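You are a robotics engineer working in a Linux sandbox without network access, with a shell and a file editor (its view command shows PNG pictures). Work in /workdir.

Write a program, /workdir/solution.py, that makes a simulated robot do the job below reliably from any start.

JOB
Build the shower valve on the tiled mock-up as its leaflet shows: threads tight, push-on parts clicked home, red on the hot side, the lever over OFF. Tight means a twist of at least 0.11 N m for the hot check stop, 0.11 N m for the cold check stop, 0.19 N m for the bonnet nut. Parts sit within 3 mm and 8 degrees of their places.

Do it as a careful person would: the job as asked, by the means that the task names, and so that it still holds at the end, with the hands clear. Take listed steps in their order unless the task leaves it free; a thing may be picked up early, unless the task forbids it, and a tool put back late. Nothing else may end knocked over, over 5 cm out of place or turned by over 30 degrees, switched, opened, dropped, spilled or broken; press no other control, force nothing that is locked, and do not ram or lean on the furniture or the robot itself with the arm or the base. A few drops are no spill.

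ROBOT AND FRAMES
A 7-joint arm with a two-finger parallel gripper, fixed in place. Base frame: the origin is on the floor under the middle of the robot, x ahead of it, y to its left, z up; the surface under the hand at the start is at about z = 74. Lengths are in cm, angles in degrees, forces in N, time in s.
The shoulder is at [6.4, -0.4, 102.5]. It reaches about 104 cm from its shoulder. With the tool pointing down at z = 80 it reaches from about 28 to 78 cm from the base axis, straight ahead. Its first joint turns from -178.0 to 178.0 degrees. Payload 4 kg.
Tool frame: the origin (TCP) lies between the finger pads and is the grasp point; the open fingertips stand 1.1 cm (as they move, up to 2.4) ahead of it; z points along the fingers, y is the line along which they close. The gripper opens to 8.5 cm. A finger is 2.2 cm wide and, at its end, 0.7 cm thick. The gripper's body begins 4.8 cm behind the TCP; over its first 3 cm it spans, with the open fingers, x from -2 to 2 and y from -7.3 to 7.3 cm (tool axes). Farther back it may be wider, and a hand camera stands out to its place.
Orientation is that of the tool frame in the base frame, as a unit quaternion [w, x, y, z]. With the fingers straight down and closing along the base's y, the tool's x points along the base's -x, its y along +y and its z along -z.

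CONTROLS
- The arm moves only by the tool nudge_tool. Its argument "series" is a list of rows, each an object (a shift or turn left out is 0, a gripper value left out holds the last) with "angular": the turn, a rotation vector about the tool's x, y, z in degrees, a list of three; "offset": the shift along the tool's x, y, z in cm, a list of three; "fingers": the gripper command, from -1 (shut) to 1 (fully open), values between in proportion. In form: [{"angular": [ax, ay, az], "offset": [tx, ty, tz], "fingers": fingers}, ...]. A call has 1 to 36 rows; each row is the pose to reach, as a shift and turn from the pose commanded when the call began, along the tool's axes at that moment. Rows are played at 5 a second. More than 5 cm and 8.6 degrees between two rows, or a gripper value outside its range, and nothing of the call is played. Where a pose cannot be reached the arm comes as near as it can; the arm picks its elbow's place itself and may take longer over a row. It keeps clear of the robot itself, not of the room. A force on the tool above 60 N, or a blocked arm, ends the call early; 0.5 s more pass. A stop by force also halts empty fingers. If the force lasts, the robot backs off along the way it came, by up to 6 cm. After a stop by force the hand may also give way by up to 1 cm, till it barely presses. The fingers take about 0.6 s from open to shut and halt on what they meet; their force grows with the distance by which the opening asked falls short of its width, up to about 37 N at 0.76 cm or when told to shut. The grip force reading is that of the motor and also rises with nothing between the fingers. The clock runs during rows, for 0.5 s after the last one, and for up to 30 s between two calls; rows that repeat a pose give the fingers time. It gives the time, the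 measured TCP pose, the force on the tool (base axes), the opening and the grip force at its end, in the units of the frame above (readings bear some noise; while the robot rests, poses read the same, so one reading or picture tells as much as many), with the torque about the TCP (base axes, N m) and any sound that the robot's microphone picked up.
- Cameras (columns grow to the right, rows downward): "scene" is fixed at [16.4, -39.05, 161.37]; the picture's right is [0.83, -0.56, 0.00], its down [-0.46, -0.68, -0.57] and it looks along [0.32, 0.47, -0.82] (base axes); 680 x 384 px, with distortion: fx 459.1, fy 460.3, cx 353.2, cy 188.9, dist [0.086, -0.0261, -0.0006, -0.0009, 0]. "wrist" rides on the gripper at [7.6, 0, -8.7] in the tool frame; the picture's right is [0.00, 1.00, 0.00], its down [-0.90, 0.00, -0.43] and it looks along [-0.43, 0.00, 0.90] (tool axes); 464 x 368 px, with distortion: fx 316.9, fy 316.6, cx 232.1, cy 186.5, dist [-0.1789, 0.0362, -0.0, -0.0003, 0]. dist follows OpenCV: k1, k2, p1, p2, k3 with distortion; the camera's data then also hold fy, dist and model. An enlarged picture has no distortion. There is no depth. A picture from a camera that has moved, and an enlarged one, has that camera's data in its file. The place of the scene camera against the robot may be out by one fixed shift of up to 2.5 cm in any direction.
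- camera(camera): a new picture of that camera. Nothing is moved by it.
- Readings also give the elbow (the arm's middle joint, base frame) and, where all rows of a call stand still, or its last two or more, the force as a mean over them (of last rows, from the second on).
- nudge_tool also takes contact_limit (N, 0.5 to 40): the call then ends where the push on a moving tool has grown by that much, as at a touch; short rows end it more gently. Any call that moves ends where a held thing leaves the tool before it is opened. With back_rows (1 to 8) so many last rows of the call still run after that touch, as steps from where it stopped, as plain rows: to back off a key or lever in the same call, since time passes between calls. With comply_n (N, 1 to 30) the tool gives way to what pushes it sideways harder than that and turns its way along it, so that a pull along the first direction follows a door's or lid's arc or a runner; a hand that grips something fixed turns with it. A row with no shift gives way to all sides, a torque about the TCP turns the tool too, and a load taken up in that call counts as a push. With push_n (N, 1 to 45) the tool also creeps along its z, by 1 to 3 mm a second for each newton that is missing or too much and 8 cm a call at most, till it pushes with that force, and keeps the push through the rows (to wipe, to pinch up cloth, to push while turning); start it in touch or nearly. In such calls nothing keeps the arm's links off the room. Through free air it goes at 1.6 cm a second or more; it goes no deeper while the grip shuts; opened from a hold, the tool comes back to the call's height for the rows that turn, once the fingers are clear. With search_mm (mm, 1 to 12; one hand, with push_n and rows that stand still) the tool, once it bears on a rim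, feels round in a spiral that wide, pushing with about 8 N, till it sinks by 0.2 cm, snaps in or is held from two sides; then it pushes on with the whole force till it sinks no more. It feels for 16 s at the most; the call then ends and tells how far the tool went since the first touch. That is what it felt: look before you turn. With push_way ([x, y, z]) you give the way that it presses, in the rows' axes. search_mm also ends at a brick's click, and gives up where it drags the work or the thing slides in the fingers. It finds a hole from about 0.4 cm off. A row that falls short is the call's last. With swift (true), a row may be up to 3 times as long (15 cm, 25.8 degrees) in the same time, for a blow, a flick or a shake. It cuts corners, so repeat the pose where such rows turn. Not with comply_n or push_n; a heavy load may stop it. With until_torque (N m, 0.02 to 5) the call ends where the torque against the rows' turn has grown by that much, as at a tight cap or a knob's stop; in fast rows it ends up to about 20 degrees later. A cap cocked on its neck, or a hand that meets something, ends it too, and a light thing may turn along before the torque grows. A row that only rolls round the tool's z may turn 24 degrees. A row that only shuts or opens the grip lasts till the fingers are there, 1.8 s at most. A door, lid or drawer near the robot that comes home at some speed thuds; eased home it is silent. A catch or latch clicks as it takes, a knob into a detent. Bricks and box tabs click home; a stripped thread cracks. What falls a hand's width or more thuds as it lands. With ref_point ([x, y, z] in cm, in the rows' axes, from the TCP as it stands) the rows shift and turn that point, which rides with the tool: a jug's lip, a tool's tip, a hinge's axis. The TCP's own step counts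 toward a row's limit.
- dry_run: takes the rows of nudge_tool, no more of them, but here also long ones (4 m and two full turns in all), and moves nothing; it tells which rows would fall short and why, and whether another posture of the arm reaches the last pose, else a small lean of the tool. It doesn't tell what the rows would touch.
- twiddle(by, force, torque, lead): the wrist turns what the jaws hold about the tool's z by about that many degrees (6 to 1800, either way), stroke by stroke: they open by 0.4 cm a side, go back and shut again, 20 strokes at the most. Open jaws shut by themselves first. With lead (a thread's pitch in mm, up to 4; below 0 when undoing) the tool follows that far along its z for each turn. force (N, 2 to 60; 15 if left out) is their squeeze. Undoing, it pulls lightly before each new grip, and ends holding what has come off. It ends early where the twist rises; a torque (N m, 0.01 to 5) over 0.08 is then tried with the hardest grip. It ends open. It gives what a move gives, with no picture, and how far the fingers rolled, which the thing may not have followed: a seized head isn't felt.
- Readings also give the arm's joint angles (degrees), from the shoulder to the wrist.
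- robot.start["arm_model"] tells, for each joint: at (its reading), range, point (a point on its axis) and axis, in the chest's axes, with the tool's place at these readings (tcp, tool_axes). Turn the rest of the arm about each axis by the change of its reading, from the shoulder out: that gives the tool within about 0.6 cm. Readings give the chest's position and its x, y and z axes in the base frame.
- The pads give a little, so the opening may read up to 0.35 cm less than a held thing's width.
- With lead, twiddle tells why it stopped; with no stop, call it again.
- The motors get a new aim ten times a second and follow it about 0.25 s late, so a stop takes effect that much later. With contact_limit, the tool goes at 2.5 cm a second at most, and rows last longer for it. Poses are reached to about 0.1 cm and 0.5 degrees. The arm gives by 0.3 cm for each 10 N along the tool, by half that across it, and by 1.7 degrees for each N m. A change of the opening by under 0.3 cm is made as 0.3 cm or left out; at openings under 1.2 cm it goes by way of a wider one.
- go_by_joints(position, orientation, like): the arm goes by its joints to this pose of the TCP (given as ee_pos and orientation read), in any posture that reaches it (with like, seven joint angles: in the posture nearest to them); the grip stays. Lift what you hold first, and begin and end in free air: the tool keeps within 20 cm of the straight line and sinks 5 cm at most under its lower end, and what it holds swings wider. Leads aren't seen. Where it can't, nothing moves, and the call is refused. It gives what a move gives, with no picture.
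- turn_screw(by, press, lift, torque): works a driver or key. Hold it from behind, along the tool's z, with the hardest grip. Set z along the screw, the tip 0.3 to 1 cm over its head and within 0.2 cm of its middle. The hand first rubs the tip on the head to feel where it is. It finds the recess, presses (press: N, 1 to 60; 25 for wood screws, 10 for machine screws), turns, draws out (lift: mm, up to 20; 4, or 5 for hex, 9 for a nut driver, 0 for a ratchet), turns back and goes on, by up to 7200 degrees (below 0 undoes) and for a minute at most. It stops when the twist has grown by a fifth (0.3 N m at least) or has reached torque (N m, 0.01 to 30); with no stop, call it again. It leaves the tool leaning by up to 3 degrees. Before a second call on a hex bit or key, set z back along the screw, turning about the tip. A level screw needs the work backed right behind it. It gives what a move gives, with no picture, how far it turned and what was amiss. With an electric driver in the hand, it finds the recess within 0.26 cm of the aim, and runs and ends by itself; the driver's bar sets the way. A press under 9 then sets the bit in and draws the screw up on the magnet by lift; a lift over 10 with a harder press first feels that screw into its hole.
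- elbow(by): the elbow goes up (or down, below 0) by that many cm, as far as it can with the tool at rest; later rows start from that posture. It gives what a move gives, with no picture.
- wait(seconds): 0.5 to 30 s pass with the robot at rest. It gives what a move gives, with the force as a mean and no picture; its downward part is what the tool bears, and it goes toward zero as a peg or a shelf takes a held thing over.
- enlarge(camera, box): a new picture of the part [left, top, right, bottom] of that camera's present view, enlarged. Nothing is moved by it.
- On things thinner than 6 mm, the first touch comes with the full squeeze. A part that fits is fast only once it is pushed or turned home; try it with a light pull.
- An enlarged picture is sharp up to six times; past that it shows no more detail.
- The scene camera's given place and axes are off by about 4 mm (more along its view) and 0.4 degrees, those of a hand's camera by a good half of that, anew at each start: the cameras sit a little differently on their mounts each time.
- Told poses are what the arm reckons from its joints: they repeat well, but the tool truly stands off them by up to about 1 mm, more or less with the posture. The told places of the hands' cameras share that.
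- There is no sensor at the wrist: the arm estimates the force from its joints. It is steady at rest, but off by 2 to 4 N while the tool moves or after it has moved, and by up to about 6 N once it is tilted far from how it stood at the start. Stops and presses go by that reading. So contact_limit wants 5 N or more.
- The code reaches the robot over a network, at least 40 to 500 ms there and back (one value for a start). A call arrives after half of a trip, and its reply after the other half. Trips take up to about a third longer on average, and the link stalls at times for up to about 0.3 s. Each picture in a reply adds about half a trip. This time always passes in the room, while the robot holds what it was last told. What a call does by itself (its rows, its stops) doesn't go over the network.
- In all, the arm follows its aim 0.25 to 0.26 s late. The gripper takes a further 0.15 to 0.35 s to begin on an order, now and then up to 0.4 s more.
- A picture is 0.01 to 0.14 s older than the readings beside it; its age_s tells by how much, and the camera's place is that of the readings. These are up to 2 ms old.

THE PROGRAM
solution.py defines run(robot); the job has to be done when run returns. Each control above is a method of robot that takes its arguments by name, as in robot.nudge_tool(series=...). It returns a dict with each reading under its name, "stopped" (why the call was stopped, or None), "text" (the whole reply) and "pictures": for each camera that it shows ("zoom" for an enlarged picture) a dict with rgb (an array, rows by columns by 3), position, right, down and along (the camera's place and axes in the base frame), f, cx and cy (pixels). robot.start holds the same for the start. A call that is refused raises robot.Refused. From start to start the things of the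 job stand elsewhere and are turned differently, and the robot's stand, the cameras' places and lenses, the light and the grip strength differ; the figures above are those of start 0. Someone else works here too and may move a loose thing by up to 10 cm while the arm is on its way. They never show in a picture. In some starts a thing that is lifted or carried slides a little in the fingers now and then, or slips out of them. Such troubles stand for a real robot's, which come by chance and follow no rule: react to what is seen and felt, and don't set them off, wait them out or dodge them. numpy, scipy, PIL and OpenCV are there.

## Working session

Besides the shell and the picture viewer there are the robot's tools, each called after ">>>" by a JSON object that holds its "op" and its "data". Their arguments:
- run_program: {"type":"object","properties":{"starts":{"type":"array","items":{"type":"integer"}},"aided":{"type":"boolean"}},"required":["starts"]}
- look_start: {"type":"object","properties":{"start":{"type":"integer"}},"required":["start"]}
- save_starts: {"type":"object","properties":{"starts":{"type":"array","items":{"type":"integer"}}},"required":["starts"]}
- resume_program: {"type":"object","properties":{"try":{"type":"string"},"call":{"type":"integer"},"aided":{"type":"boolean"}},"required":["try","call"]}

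Start 0 reads:
time_s: 0.0
ee_pos: [36.23, 31.55, 102.74]
orientation: [0.0, 0.0, 1.0, 0.0]
contact_force: [0.0, 0.0, 0.0]
torque: [0.0, 0.0, 0.0]
gripper_width: 8.51
grip_force: 0.0
joint angles: [45.2, 18.8, -1.2, 87.2, 0.4, 74.0, 133.5]
elbow: [15.89, 9.2, 142.28]
chest position: [-0.0, -0.01, 102.48]
chest axes: [[1.0, -0.0002, 0.0], [0.0002, 1.0, 0.0], [0.0, 0.0, 1.0]]
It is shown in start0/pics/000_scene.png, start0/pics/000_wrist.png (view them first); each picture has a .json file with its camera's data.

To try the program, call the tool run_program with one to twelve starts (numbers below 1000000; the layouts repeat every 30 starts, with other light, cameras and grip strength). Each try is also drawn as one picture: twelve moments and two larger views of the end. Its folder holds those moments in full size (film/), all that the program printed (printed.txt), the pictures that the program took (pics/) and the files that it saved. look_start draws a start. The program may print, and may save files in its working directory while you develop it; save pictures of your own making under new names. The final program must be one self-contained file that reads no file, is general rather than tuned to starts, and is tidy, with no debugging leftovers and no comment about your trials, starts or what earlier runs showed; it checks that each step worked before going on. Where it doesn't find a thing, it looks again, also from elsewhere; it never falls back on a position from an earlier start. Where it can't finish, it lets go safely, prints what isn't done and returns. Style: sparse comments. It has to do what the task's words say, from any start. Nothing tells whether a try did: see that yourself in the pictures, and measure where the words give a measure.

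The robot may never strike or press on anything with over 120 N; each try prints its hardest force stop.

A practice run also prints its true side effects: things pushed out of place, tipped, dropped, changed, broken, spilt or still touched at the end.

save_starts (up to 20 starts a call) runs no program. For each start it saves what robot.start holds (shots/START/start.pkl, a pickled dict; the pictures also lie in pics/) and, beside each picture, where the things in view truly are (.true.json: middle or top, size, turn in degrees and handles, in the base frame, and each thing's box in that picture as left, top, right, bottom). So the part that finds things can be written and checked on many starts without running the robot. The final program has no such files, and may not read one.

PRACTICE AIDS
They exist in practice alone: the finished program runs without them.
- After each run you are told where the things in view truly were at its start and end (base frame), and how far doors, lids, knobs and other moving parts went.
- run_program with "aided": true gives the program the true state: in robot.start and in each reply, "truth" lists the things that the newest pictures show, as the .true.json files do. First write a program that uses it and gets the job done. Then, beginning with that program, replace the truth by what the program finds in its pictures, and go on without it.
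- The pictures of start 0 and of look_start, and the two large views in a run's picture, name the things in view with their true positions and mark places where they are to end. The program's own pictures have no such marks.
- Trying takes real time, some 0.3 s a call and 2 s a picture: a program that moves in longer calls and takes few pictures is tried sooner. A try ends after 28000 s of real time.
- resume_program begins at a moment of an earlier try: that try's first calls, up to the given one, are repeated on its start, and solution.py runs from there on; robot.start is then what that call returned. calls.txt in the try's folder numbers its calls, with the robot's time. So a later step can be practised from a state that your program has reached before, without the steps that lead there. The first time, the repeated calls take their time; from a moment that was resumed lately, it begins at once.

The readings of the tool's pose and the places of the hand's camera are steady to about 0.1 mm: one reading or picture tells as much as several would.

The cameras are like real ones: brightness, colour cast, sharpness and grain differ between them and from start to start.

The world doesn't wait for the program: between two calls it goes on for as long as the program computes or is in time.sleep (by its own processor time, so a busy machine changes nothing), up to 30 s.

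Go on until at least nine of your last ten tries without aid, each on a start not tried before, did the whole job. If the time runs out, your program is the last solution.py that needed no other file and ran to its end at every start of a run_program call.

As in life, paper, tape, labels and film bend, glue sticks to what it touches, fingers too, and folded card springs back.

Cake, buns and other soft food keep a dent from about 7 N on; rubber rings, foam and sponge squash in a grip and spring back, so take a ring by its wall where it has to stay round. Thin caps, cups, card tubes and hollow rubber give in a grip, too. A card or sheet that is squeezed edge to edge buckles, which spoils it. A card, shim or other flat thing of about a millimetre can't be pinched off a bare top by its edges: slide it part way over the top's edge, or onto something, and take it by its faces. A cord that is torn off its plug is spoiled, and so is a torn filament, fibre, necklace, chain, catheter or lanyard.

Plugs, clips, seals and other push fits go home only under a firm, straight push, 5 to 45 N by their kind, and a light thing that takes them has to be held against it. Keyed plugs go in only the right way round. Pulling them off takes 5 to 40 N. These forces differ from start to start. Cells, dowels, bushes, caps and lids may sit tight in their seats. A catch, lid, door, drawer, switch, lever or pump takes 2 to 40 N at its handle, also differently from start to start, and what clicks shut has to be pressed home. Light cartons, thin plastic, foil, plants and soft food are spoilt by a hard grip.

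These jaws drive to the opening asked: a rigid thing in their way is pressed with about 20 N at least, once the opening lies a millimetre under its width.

```bash
cd /workdir; ls -laR . | head -50; cat start0/pics/*.json; nproc; free -g; python3 -V; pip list 2>/dev/null
```

```text
.:
total 16
drwxr-xr-x  4 agent agent 4096 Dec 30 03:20 .
drwxr-xr-x 22 root  root  4096 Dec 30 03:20 ..
drwxr-xr-x  2 agent agent 4096 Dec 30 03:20 pics
drwxr-xr-x  3 agent agent 4096 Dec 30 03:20 start0

./pics:
total 8
drwxr-xr-x 2 agent agent 4096 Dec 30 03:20 .
drwxr-xr-x 4 agent agent 4096 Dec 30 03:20 ..

./start0:
total 12
drwxr-xr-x 3 agent agent 4096 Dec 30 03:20 .
drwxr-xr-x 4 agent agent 4096 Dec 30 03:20 ..
drwxr-xr-x 2 agent agent 4096 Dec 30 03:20 pics

./start0/pics:
total 716
drwxr-xr-x 2 agent agent   4096 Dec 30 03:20 .
drwxr-xr-x 3 agent agent   4096 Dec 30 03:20 ..
-rw-r--r-- 1 agent agent    273 Jan  1  1970 000_scene.json
-rw-r--r-- 1 agent agent 458659 Jan  1  1970 000_scene.png
-rw-r--r-- 1 agent agent    269 Jan  1  1970 000_wrist.json
-rw-r--r-- 1 agent agent 254097 Jan  1  1970 000_wrist.png
{"position": [16.4, -39.05, 161.37], "right": [0.8274, -0.5617, 0.0], "down": [-0.4616, -0.68, -0.5696], "along": [0.3199, 0.4713, -0.8219], "f": 459.1, "cx": 353.2, "cy": 188.9, "fy": 460.3, "dist": [0.086, -0.0261, -0.0006, -0.0009, 0], "model": "radial", "age_s": 0.035}{"position": [28.75, 31.5, 111.5], "right": [0.0018, 1.0, -0.0008], "down": [0.9025, -0.0012, 0.4307], "along": [0.4307, -0.0015, -0.9025], "f": 316.9, "cx": 232.1, "cy": 186.5, "fy": 316.6, "dist": [-0.1789, 0.0362, -0.0, -0.0003, 0], "model": "radial", "age_s": 0.04}2
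               total        used        free      shared  buff/cache   available
Mem:               3           0           3           0           0           3
Swap:              0           0           0
Python 3.13.15
```

View /workdir/start0/pics/000_scene.png

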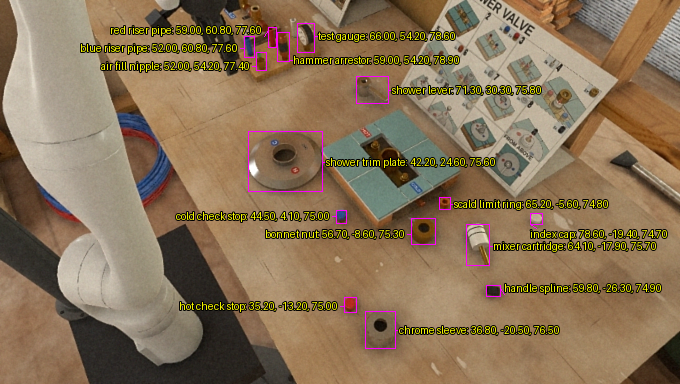

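View /workdir/start0/pics/000_wrist.png

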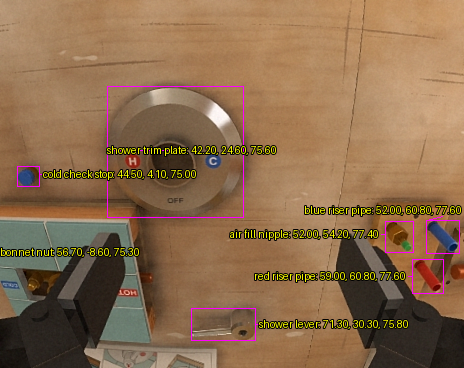

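>>> {"op": "save_starts", "data": {"starts": [0,1,2,3,4,5,6,7,8,9,10,11,12,13,14,15,16,17,18,19]}}

```text
shots/0: start.pkl, pics/000_scene.true.json, pics/000_wrist.true.json
shots/1: start.pkl, pics/000_scene.true.json, pics/000_wrist.true.json
shots/2: start.pkl, pics/000_scene.true.json, pics/000_wrist.true.json
shots/3: start.pkl, pics/000_scene.true.json, pics/000_wrist.true.json
shots/4: start.pkl, pics/000_scene.true.json, pics/000_wrist.true.json
shots/5: start.pkl, pics/000_scene.true.json, pics/000_wrist.true.json
shots/6: start.pkl, pics/000_scene.true.json, pics/000_wrist.true.json
shots/7: start.pkl, pics/000_scene.true.json, pics/000_wrist.true.json
shots/8: start.pkl, pics/000_scene.true.json, pics/000_wrist.true.json
shots/9: start.pkl, pics/000_scene.true.json, pics/000_wrist.true.json
shots/10: start.pkl, pics/000_scene.true.json, pics/000_wrist.true.json
shots/11: start.pkl, pics/000_scene.true.json, pics/000_wrist.true.json
shots/12: start.pkl, pics/000_scene.true.json, pics/000_wrist.true.json
shots/13: start.pkl, pics/000_scene.true.json, pics/000_wrist.true.json
shots/14: start.pkl, pics/000_scene.true.json, pics/000_wrist.true.json
shots/15: start.pkl, pics/000_scene.true.json, pics/000_wrist.true.json
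shots/16: start.pkl, pics/000_scene.true.json, pics/000_wrist.true.json
shots/17: start.pkl, pics/000_scene.true.json, pics/000_wrist.true.json
shots/18: start.pkl, pics/000_scene.true.json, pics/000_wrist.true.json
shots/19: start.pkl, pics/000_scene.true.json, pics/000_wrist.true.json
```

```bash
cd /workdir; ls -R shots | head -30; cat shots/0/pics/*scene*.true.json; python3 -c "
import pickle
d=pickle.load(open('shots/0/start.pkl','rb'))
for k,v in d.items():
    if k!='pictures': print(k,v)
print({k:{a:(b if a!='rgb' else b.shape) for a,b in v.items()} for k,v in d['pictures'].items()})
import numpy,scipy,cv2,PIL
print(numpy.__version__,scipy.__version__,cv2.__version__,PIL.__version__)
"; python3 -c "help('modules')" 2>/dev/null | tr -s ' \n' ' ' ; which gcc g++ cc
```

```text
shots:
0
1
10
11
12
13
14
15
16
17
18
19
2
3
4
5
6
7
8
9

shots/0:
pics
start.pkl

shots/0/pics:
000_scene.json
000_scene.png
000_scene.true.json
{"time_s": 0.0, "things": [{"name": "scald limit ring", "centre": [65.2, -5.6, 74.8], "size": [2.1, 2.1, 1.6], "yaw": 154.0, "tilt": 0, "foot_top_z": [74.0, 75.6], "box": [439, 197, 450, 209]}, {"name": "chrome sleeve", "centre": [36.8, -20.5, 76.5], "size": [5.3, 5.3, 5.0], "yaw": 81.0, "tilt": 0, "foot_top_z": [74.0, 79.0], "box": [365, 311, 395, 348]}, {"name": "shower trim plate", "centre": [42.2, 24.6, 75.6], "size": [17.0, 17.0, 3.3], "yaw": 90.0, "tilt": 0, "foot_top_z": [74.0, 77.3], "box": [248, 131, 322, 191]}, {"name": "hot check stop", "centre": [35.2, -13.2, 75.0], "size": [2.1, 2.1, 2.0], "yaw": 112.0, "tilt": 0, "foot_top_z": [74.0, 76.0], "box": [344, 297, 356, 312]}, {"name": "cold check stop", "centre": [44.5, 4.1, 75.0], "size": [2.1, 2.1, 2.0], "yaw": -56.0, "tilt": 0, "foot_top_z": [74.0, 76.0], "box": [336, 210, 346, 223]}, {"name":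 "mixer cartridge", "centre": [64.1, -17.9, 75.7], "size": [3.5, 3.5, 8.5], "yaw": -116.0, "tilt": 90, "foot_top_z": [74.0, 77.5], "box": [466, 224, 489, 265]}, {"name": "bonnet nut", "centre": [56.7, -8.6, 75.3], "size": [4.7, 4.7, 2.7], "yaw": 31.0, "tilt": 0, "foot_top_z": [74.0, 76.7], "box": [411, 218, 435, 244]}, {"name": "handle spline", "centre": [59.8, -26.3, 74.9], "size": [1.8, 1.8, 2.2], "yaw": 137.0, "tilt": 90, "foot_top_z": [74.0, 75.8], "box": [486, 285, 500, 296]}, {"name": "shower lever", "centre": [71.3, 30.3, 75.8], "size": [4.0, 10.5, 3.6], "yaw": 8.0, "tilt": 0, "foot_top_z": [74.0, 77.6], "box": [356, 76, 388, 103]}, {"name": "index cap", "centre": [78.6, -19.4, 74.7], "size": [2.2, 2.2, 1.5], "yaw": 144.0, "tilt": 0, "foot_top_z": [74.0, 75.5], "box": [530, 213, 542, 224]}, {"name": "air fill nipple", "centre": [52.0, 54.2, 77.4], "size": [2.5, 2.2, 6.9], "yaw": -90.0, "tilt": 0, "foot_top_z": [74.0, 80.9], "box": [256, 52, 266, 70]}, {"name": "hammer arrestor", "centre": [59.0, 54.2, 78.9], "size": [2.6, 2.6, 9.8], "yaw": -90.0, "tilt": 0, "foot_top_z": [74.0, 83.8], "box": [277, 32, 289, 61]}, {"name": "blue riser pipe", "centre": [52.0, 60.8, 77.6], "size": [1.6, 1.6, 7.2], "yaw": -90.0, "tilt": 0, "foot_top_z": [74.0, 81.2], "box": [244, 36, 254, 57]}, {"name": "test gauge", "centre": [66.0, 54.2, 78.6], "size": [5.2, 2.2, 9.2], "yaw": -90.0, "tilt": 0, "foot_top_z": [74.0, 83.2], "box": [297, 23, 314, 52]}, {"name": "red riser pipe", "centre": [59.0, 60.8, 77.6], "size": [1.6, 1.6, 7.2], "yaw": -90.0, "tilt": 0, "foot_top_z": [74.0, 81.2], "box": [268, 27, 276, 47]}]}stopped None
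text time_s: 0.0
ee_pos: [36.23, 31.55, 102.74]
orientation: [0.0, 0.0, 1.0, 0.0]
contact_force: [0.0, 0.0, 0.0]
torque: [0.0, 0.0, 0.0]
gripper_width: 8.51
grip_force: 0.0
joint angles: [45.2, 18.8, -1.2, 87.2, 0.4, 74.0, 133.5]
elbow: [15.89, 9.2, 142.28]
chest position: [-0.0, -0.01, 102.48]
chest axes: [[1.0, -0.0002, 0.0], [0.0002, 1.0, 0.0], [0.0, 0.0, 1.0]]
time_s 0.0
ee_pos [36.23, 31.55, 102.74]
orientation [0.0, 0.0, 1.0, 0.0]
contact_force [0.0, 0.0, 0.0]
torque [0.0, 0.0, 0.0]
gripper_width 8.51
grip_force 0.0
joint angles [45.2, 18.8, -1.2, 87.2, 0.4, 74.0, 133.5]
elbow [15.89, 9.2, 142.28]
chest position [-0.0, -0.01, 102.48]
chest axes [[1.0, -0.0002, 0.0], [0.0002, 1.0, 0.0], [0.0, 0.0, 1.0]]
arm_model {'at': [45.21, 18.76, -1.2, 87.23, 0.4, 74.03, 133.54], 'range': [[-175.0, 175.0], [-126.0, 126.0], [-175.0, 175.0], [2.0, 145.0], [-175.0, 175.0], [-117.0, 117.0], [-175.0, 175.0]], 'point': [[6.0, 0.0, -12.84], [6.38, -0.38, 0.0], [11.6, 3.97, 19.92], [15.9, 9.21, 39.85], [29.25, 24.18, 34.11], [36.25, 31.57, 31.2], [36.23, 31.58, 14.45]], 'axis': [[0.0, 0.0, 1.0], [-0.7097, 0.7045, 0.0], [-0.2265, -0.2282, -0.9469], [-0.7235, 0.6903, 0.0067], [-0.6623, -0.6968, 0.2753], [-0.7248, 0.6889, 0.0001], [0.0002, 0.0001, 1.0]], 'slides': [False, False, False, False, False, False, False], 'tcp': [36.23, 31.58, 0.25], 'tool_axes': [[-1.0, 0.0, 0.0002], [0.0, 1.0, -0.0001], [-0.0002, -0.0001, -1.0]]}
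{'scene': {'position': array([ 16.4 , -39.05, 161.37]), 'right': array([ 0.8274, -0.5617,  0.    ]), 'down': array([-0.4616, -0.68  , -0.5696]), 'along': array([ 0.3199,  0.4713, -0.8219]), 'f': 459.1, 'cx': 353.2, 'cy': 188.9, 'fy': 460.3, 'dist': array([ 0.086 , -0.0261, -0.0006, -0.0009,  0.    ]), 'model': 'radial', 'age_s': 0.035, 'rgb': (384, 680, 3)}, 'wrist': {'position': array([ 28.75,  31.5 , 111.5 ]), 'right': array([ 1.8e-03,  1.0e+00, -8.0e-04]), 'down': array([ 0.9025, -0.0012,  0.4307]), 'along': array([ 0.4307, -0.0015, -0.9025]), 'f': 316.9, 'cx': 232.1, 'cy': 186.5, 'fy': 316.6, 'dist': array([-0.1789,  0.0362, -0.    , -0.0003,  0.    ]), 'model': 'radial', 'age_s': 0.04, 'rgb': (368, 464, 3)}}
2.3.5 1.16.1 4.12.0 12.3.0
 Please wait a moment while I gather a list of all available modules... OpenGL _stat fcntl readline PIL _statistics filecmp reprlib __future__ _string fileinput resource __hello__ _strptime fnmatch rlcompleter __phello__ _struct fractions robot_link _abc _suggestions fsspec runpy _aix_support _symtable ftplib sched _android_support _sysconfig functools scipy _apple_support _sysconfigdata__linux_x86_64-linux-gnu gc secrets _ast _testbuffer genericpath select _asyncio _testcapi getopt selectors _bisect _testclinic getpass shelve _blake2 _testclinic_limited gettext shlex _bz2 _testexternalinspection glfw shutil _codecs _testimportmultiple glob signal _codecs_cn _testinternalcapi graphlib site _codecs_hk _testlimitedcapi grp smtplib _codecs_iso2022 _testmultiphase gzip socket _codecs_jp _testsinglephase hashlib socketserver _codecs_kr _thread heapq sqlite3 _codecs_tw _threading_local hmac sre_compile _collections _tokenize html sre_constants _collections_abc _tracemalloc http sre_parse _colorize _typing idlelib ssl _compat_pickle _uuid imaplib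 stat _compression _warnings importlib statistics _contextvars _weakref importlib_resources string _csv _weakrefset inspect stringprep _ctypes _xxtestfuzz io struct _ctypes_test _zoneinfo ipaddress subprocess _curses abc itertools symtable _curses_panel absl json sys _datetime antigravity keyword sysconfig _dbm argparse linecache syslog _decimal array locale tabnanny _elementtree ast logging tarfile _functools asyncio lzma tempfile _gdbm atexit mailbox termios _hashlib base64 marshal test _heapq bdb math textwrap _imp binascii mimetypes this _interpchannels bisect mmap threading _interpqueues builtins modulefinder time _interpreters bz2 mujoco timeit _io cProfile multiprocessing tkinter _ios_support calendar netrc token _json cmath ntpath tokenize _locale cmd nturl2path tomllib _lsprof code numbers trace _lzma codecs numpy traceback _markupbase codeop opcode tracemalloc _md5 collections operator tty _multibytecodec colorsys optparse turtle _multiprocessing compileall os turtledemo _opcode concurrent pathlib types _opcode_metadata configparser pdb typing _operator contextlib pickle typing_extensions _osx_support contextvars pickletools unicodedata _pickle copy pkgutil unittest _posixshmem copyreg platform urllib _posixsubprocess csv plistlib uuid _py_abc ctypes poplib venv _pydatetime curses posix warnings _pydecimal cv2 posixpath wave _pyio dataclasses pprint weakref _pylong datetime profile webbrowser _pyrepl dbm pstats wsgiref _queue decimal pty xml _random difflib pwd xmlrpc _sha1 dis py_compile xxlimited _sha2 doctest pyclbr xxlimited_35 _sha3 email pydoc xxsubtype _signal encodings pydoc_data zipapp _sitebuiltins ensurepip pyexpat zipfile _socket enum queue zipimport _sqlite3 errno quopri zipp _sre etils random zlib _ssl faulthandler re zoneinfo Enter any module name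 to get more help. Or, type "modules spam" to search for modules whose name or summary contain the string "spam". which: no gcc in (/usr/local/sbin:/usr/local/bin:/usr/sbin:/usr/bin:/sbin:/bin)
which: no g++ in (/usr/local/sbin:/usr/local/bin:/usr/sbin:/usr/bin:/sbin:/bin)
which: no cc in (/usr/local/sbin:/usr/local/bin:/usr/sbin:/usr/bin:/sbin:/bin)
```

```bash
cd /workdir; cat > solution.py <<'E'
import numpy as np
from PIL import Image
def run(robot):
    for i,b in enumerate([[400,0,625,200],[430,0,545,80],[490,20,620,110],[400,50,520,140],[470,80,600,200],[320,105,465,225],[410,185,550,305],[330,285,410,355],[240,60,400,200]]):
        r=robot.enlarge(camera="scene",box=b)
        print(r['text'])
        print({k:(v if k!='rgb' else v.shape) for k,v in r['pictures']['zoom'].items()})
    print(r.keys())
    print(robot.start.get('truth'))
E
python3 -c "
from PIL import Image
W=Image.new('RGB',(680*3,384*4))
for i in range(12):
    W.paste(Image.open(f'shots/{i+1}/pics/000_scene.png'),(680*(i%3),384*(i//3)))
W.save('pics/m.png')
"
```

```text
(no output)
```

>>> {"op": "run_program", "data": {"starts": [0], "aided": true}}

```text
start 0: the program ran to its end; ended at 2 s after 9 calls; force stops 0; side effects: none; picture: runs/002_start0/film.png
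truly, at the start (base frame, cm): scald limit ring middle [65.2, -5.6, 74.8], turned 154.0 degrees; chrome sleeve middle [36.8, -20.5, 76.5], turned 81.0 degrees; shower trim plate middle [42.2, 24.6, 75.6], turned 90.0 degrees; hot check stop middle [35.2, -13.2, 75.0], turned 112.0 degrees; cold check stop middle [44.5, 4.1, 75.0], turned -56.0 degrees; mixer cartridge middle [64.1, -17.9, 75.7], turned -116.0 degrees; bonnet nut middle [56.7, -8.6, 75.3], turned 31.0 degrees; handle spline middle [59.8, -26.3, 74.9], turned 137.0 degrees; shower lever middle [71.3, 30.3, 75.8], turned 8.0 degrees; index cap middle [78.6, -19.4, 74.7], turned 144.0 degrees; air fill nipple middle [52.0, 54.2, 77.4], turned -90.0 degrees; hammer arrestor middle [59.0, 54.2, 78.9], turned -90.0 degrees; blue riser pipe middle [52.0, 60.8, 77.6], turned -90.0 degrees; test gauge middle [66.0, 54.2, 78.6], turned -90.0 degrees; red riser pipe middle [59.0, 60.8, 77.6], turned -90.0 degrees
truly, at the end (base frame, cm): scald limit ring middle [65.2, -5.6, 74.8], turned 154.0 degrees; chrome sleeve middle [36.8, -20.5, 76.5], turned 81.0 degrees; shower trim plate middle [42.2, 24.6, 75.6], turned 90.0 degrees; hot check stop middle [35.2, -13.2, 75.0], turned 112.0 degrees; cold check stop middle [44.5, 4.1, 75.0], turned -56.0 degrees; mixer cartridge middle [64.1, -17.9, 75.7], turned -116.0 degrees; bonnet nut middle [56.7, -8.6, 75.3], turned 31.0 degrees; handle spline middle [59.8, -26.3, 74.9], turned 137.0 degrees; shower lever middle [71.3, 30.3, 75.8], turned 8.0 degrees; index cap middle [78.6, -19.4, 74.7], turned 144.0 degrees; air fill nipple middle [52.0, 54.2, 77.4], turned -90.0 degrees; hammer arrestor middle [59.0, 54.2, 78.9], turned -90.0 degrees; blue riser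 pipe middle [52.0, 60.8, 77.6], turned -90.0 degrees; test gauge middle [66.0, 54.2, 78.6], turned -90.0 degrees; red riser pipe middle [59.0, 60.8, 77.6], turned -90.0 degrees
46.2, 'cy': -534.9, 'age_s': 0.02, 'rgb': (385, 680, 3)}
2.77 times; it has an f, cx and cy of its own
{'position': array([ 16.4 , -39.05, 161.37]), 'right': array([ 0.8274, -0.5617,  0.    ]), 'down': array([-0.4616, -0.68  , -0.5696]), 'along': array([ 0.3199,  0.4713, -0.8219]), 'f': 1274.0, 'cx': 431.3, 'cy': 354.0, 'age_s': 0.023, 'rgb': (385, 680, 3)}
dict_keys(['stopped', 'text', '2.77 times; it has an f, cx and cy of its own', 'truth', 'pictures'])
[{'name': 'scald limit ring', 'centre': [65.2, -5.6, 74.8], 'size': [2.1, 2.1, 1.6], 'yaw': 154.0, 'tilt': 0, 'foot_top_z': [74.0, 75.6]}, {'name': 'chrome sleeve', 'centre': [36.8, -20.5, 76.5], 'size': [5.3, 5.3, 5.0], 'yaw': 81.0, 'tilt': 0, 'foot_top_z': [74.0, 79.0]}, {'name': 'shower trim plate', 'centre': [42.2, 24.6, 75.6], 'size': [17.0, 17.0, 3.3], 'yaw': 90.0, 'tilt': 0, 'foot_top_z': [74.0, 77.3]}, {'name': 'hot check stop', 'centre': [35.2, -13.2, 75.0], 'size': [2.1, 2.1, 2.0], 'yaw': 112.0, 'tilt': 0, 'foot_top_z': [74.0, 76.0]}, {'name': 'cold check stop', 'centre': [44.5, 4.1, 75.0], 'size': [2.1, 2.1, 2.0], 'yaw': -56.0, 'tilt': 0, 'foot_top_z': [74.0, 76.0]}, {'name': 'mixer cartridge', 'centre': [64.1, -17.9, 75.7], 'size': [3.5, 3.5, 8.5], 'yaw': -116.0, 'tilt': 90, 'foot_top_z': [74.0, 77.5]}, {'name': 'bonnet nut', 'centre': [56.7, -8.6, 75.3], 'size': [4.7, 4.7, 2.7], 'yaw': 31.0, 'tilt': 0, 'foot_top_z': [74.0, 76.7]}, {'name': 'handle spline', 'centre': [59.8, -26.3, 74.9], 'size': [1.8, 1.8, 2.2], 'yaw': 137.0, 'tilt': 90, 'foot_top_z': [74.0, 75.8]}, {'name': 'shower lever', 'centre': [71.3, 30.3, 75.8], 'size': [4.0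, 10.5, 3.6], 'yaw': 8.0, 'tilt': 0, 'foot_top_z': [74.0, 77.6]}, {'name': 'index cap', 'centre': [78.6, -19.4, 74.7], 'size': [2.2, 2.2, 1.5], 'yaw': 144.0, 'tilt': 0, 'foot_top_z': [74.0, 75.5]}, {'name': 'air fill nipple', 'centre': [52.0, 54.2, 77.4], 'size': [2.5, 2.2, 6.9], 'yaw': -90.0, 'tilt': 0, 'foot_top_z': [74.0, 80.9]}, {'name': 'hammer arrestor', 'centre': [59.0, 54.2, 78.9], 'size': [2.6, 2.6, 9.8], 'yaw': -90.0, 'tilt': 0, 'foot_top_z': [74.0, 83.8]}, {'name': 'blue riser pipe', 'centre': [52.0, 60.8, 77.6], 'size': [1.6, 1.6, 7.2], 'yaw': -90.0, 'tilt': 0, 'foot_top_z': [74.0, 81.2]}, {'name': 'test gauge', 'centre': [66.0, 54.2, 78.6], 'size': [5.2, 2.2, 9.2], 'yaw': -90.0, 'tilt': 0, 'foot_top_z': [74.0, 83.2]}, {'name': 'red riser pipe', 'centre': [59.0, 60.8, 77.6], 'size': [1.6, 1.6, 7.2], 'yaw': -90.0, 'tilt': 0, 'foot_top_z': [74.0, 81.2]}]
```

View /workdir/pics/m.png

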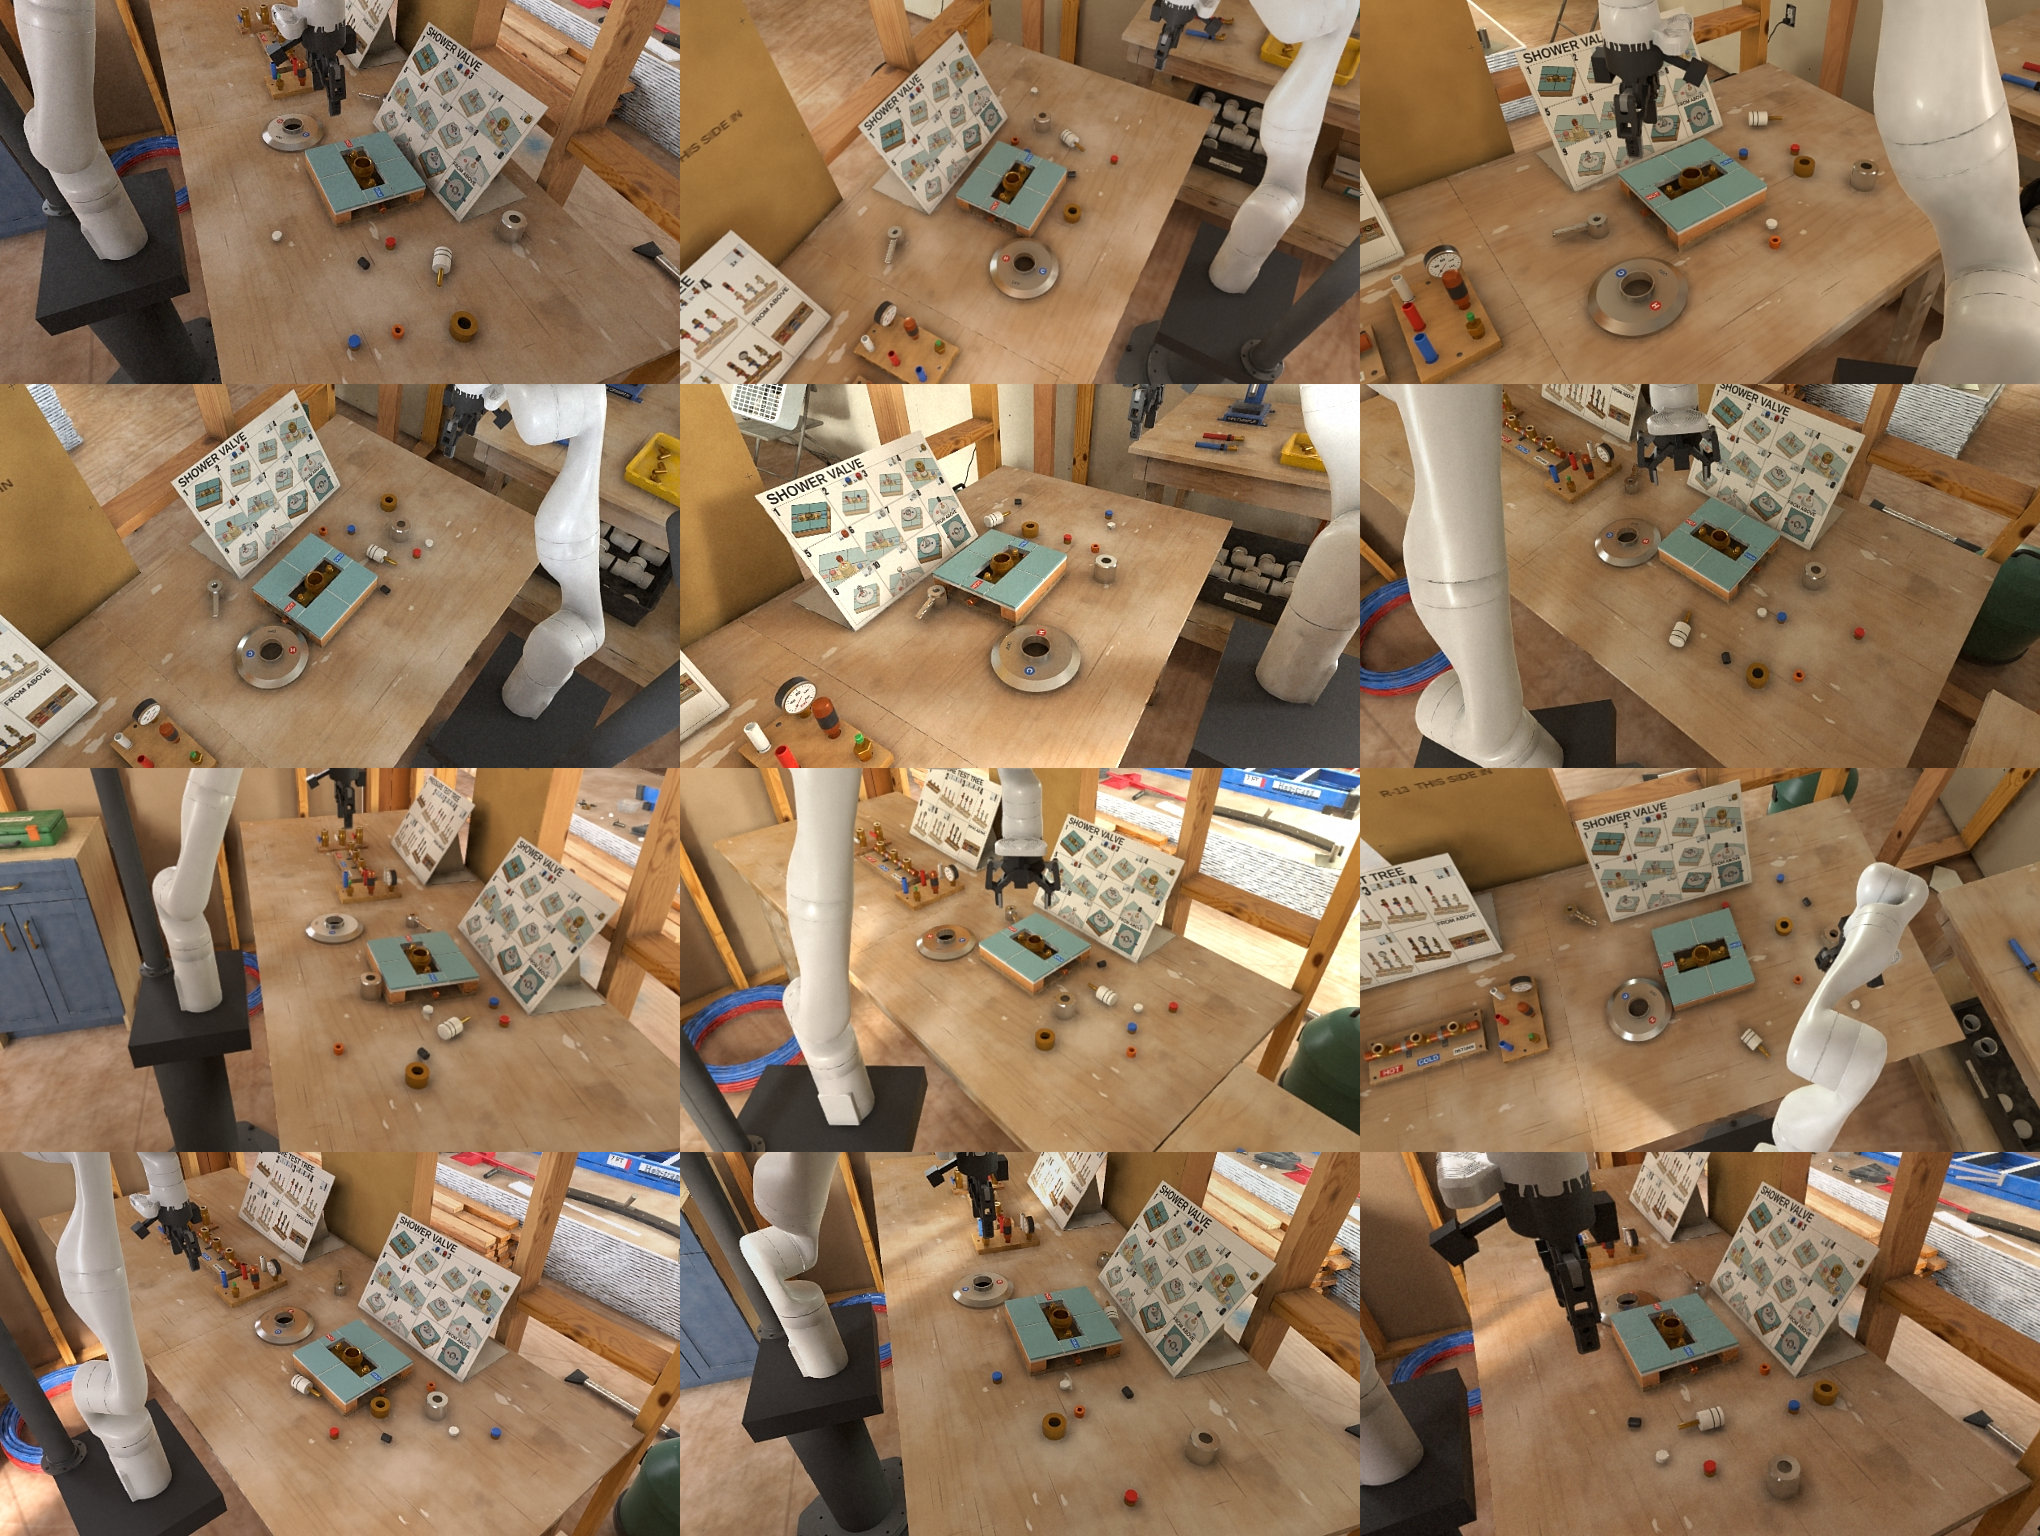

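```bash
cd /workdir; ls -R runs/002_start0; cat runs/002_start0/calls.txt; head -5 runs/002_start0/printed.txt
```

```text
runs/002_start0:
calls.txt
film
film.png
pics
printed.txt
solution.py

runs/002_start0/film:
00_0s.png
01_0s.png
02_0s.png
03_0s.png
04_0s.png
05_0s.png
06_2s.png
07_2s.png
08_2s.png
09_2s.png
10_2s.png
11_2s.png

runs/002_start0/pics:
000_scene.json
000_scene.png
000_wrist.json
000_wrist.png
001_zoom.json
001_zoom.png
002_zoom.json
002_zoom.png
003_zoom.json
003_zoom.png
004_zoom.json
004_zoom.png
005_zoom.json
005_zoom.png
006_zoom.json
006_zoom.png
007_zoom.json
007_zoom.png
008_zoom.json
008_zoom.png
009_zoom.json
009_zoom.png
1 0.1 s enlarge
2 0.4 s enlarge
3 0.7 s enlarge
4 0.9 s enlarge
5 1.2 s enlarge
6 1.5 s enlarge
7 1.8 s enlarge
8 2.0 s enlarge
9 2.3 s enlarge
1.96 times; it has an f, cx and cy of its own
{'position': array([ 16.4 , -39.05, 161.37]), 'right': array([ 0.8274, -0.5617,  0.    ]), 'down': array([-0.4616, -0.68  , -0.5696]), 'along': array([ 0.3199,  0.4713, -0.8219]), 'f': 898.1, 'cx': 35.2, 'cy': 363.2, 'age_s': 0.031, 'rgb': (385, 680, 3)}
4.89 times; it has an f, cx and cy of its own
{'position': array([ 16.4 , -39.05, 161.37]), 'right': array([ 0.8274, -0.5617,  0.    ]), 'down': array([-0.4616, -0.68  , -0.5696]), 'along': array([ 0.3199,  0.4713, -0.8219]), 'f': 2245.2, 'cx': -306.6, 'cy': 906.8, 'age_s': 0.044, 'rgb': (385, 680, 3)}
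4.33 times; it has an f, cx and cy of its own
```

```bash
cd /workdir; cat > mont.py <<'E'
import sys
from PIL import Image, ImageDraw
def mont(files,out,cols=2,scale=1.0,label=True):
    ims=[Image.open(f).convert('RGB') for f in files]
    ims=[i.resize((int(i.width*scale),int(i.height*scale)),Image.LANCZOS) for i in ims]
    w=max(i.width for i in ims);h=max(i.height for i in ims)
    W=Image.new('RGB',(w*cols,h*((len(ims)+cols-1)//cols)))
    for k,i in enumerate(ims):
        if label: ImageDraw.Draw(i).text((2,2),files[k].split('/')[-1],fill=(255,255,0))
        W.paste(i,(w*(k%cols),h*(k//cols)))
    W.save(out)
if __name__=='__main__':
    mont(sys.argv[4:],sys.argv[1],int(sys.argv[2]),float(sys.argv[3]))
E
python3 mont.py pics/m.png 2 1.2 runs/002_start0/pics/00[2-9]_zoom.png
```

```text
(no output)
```

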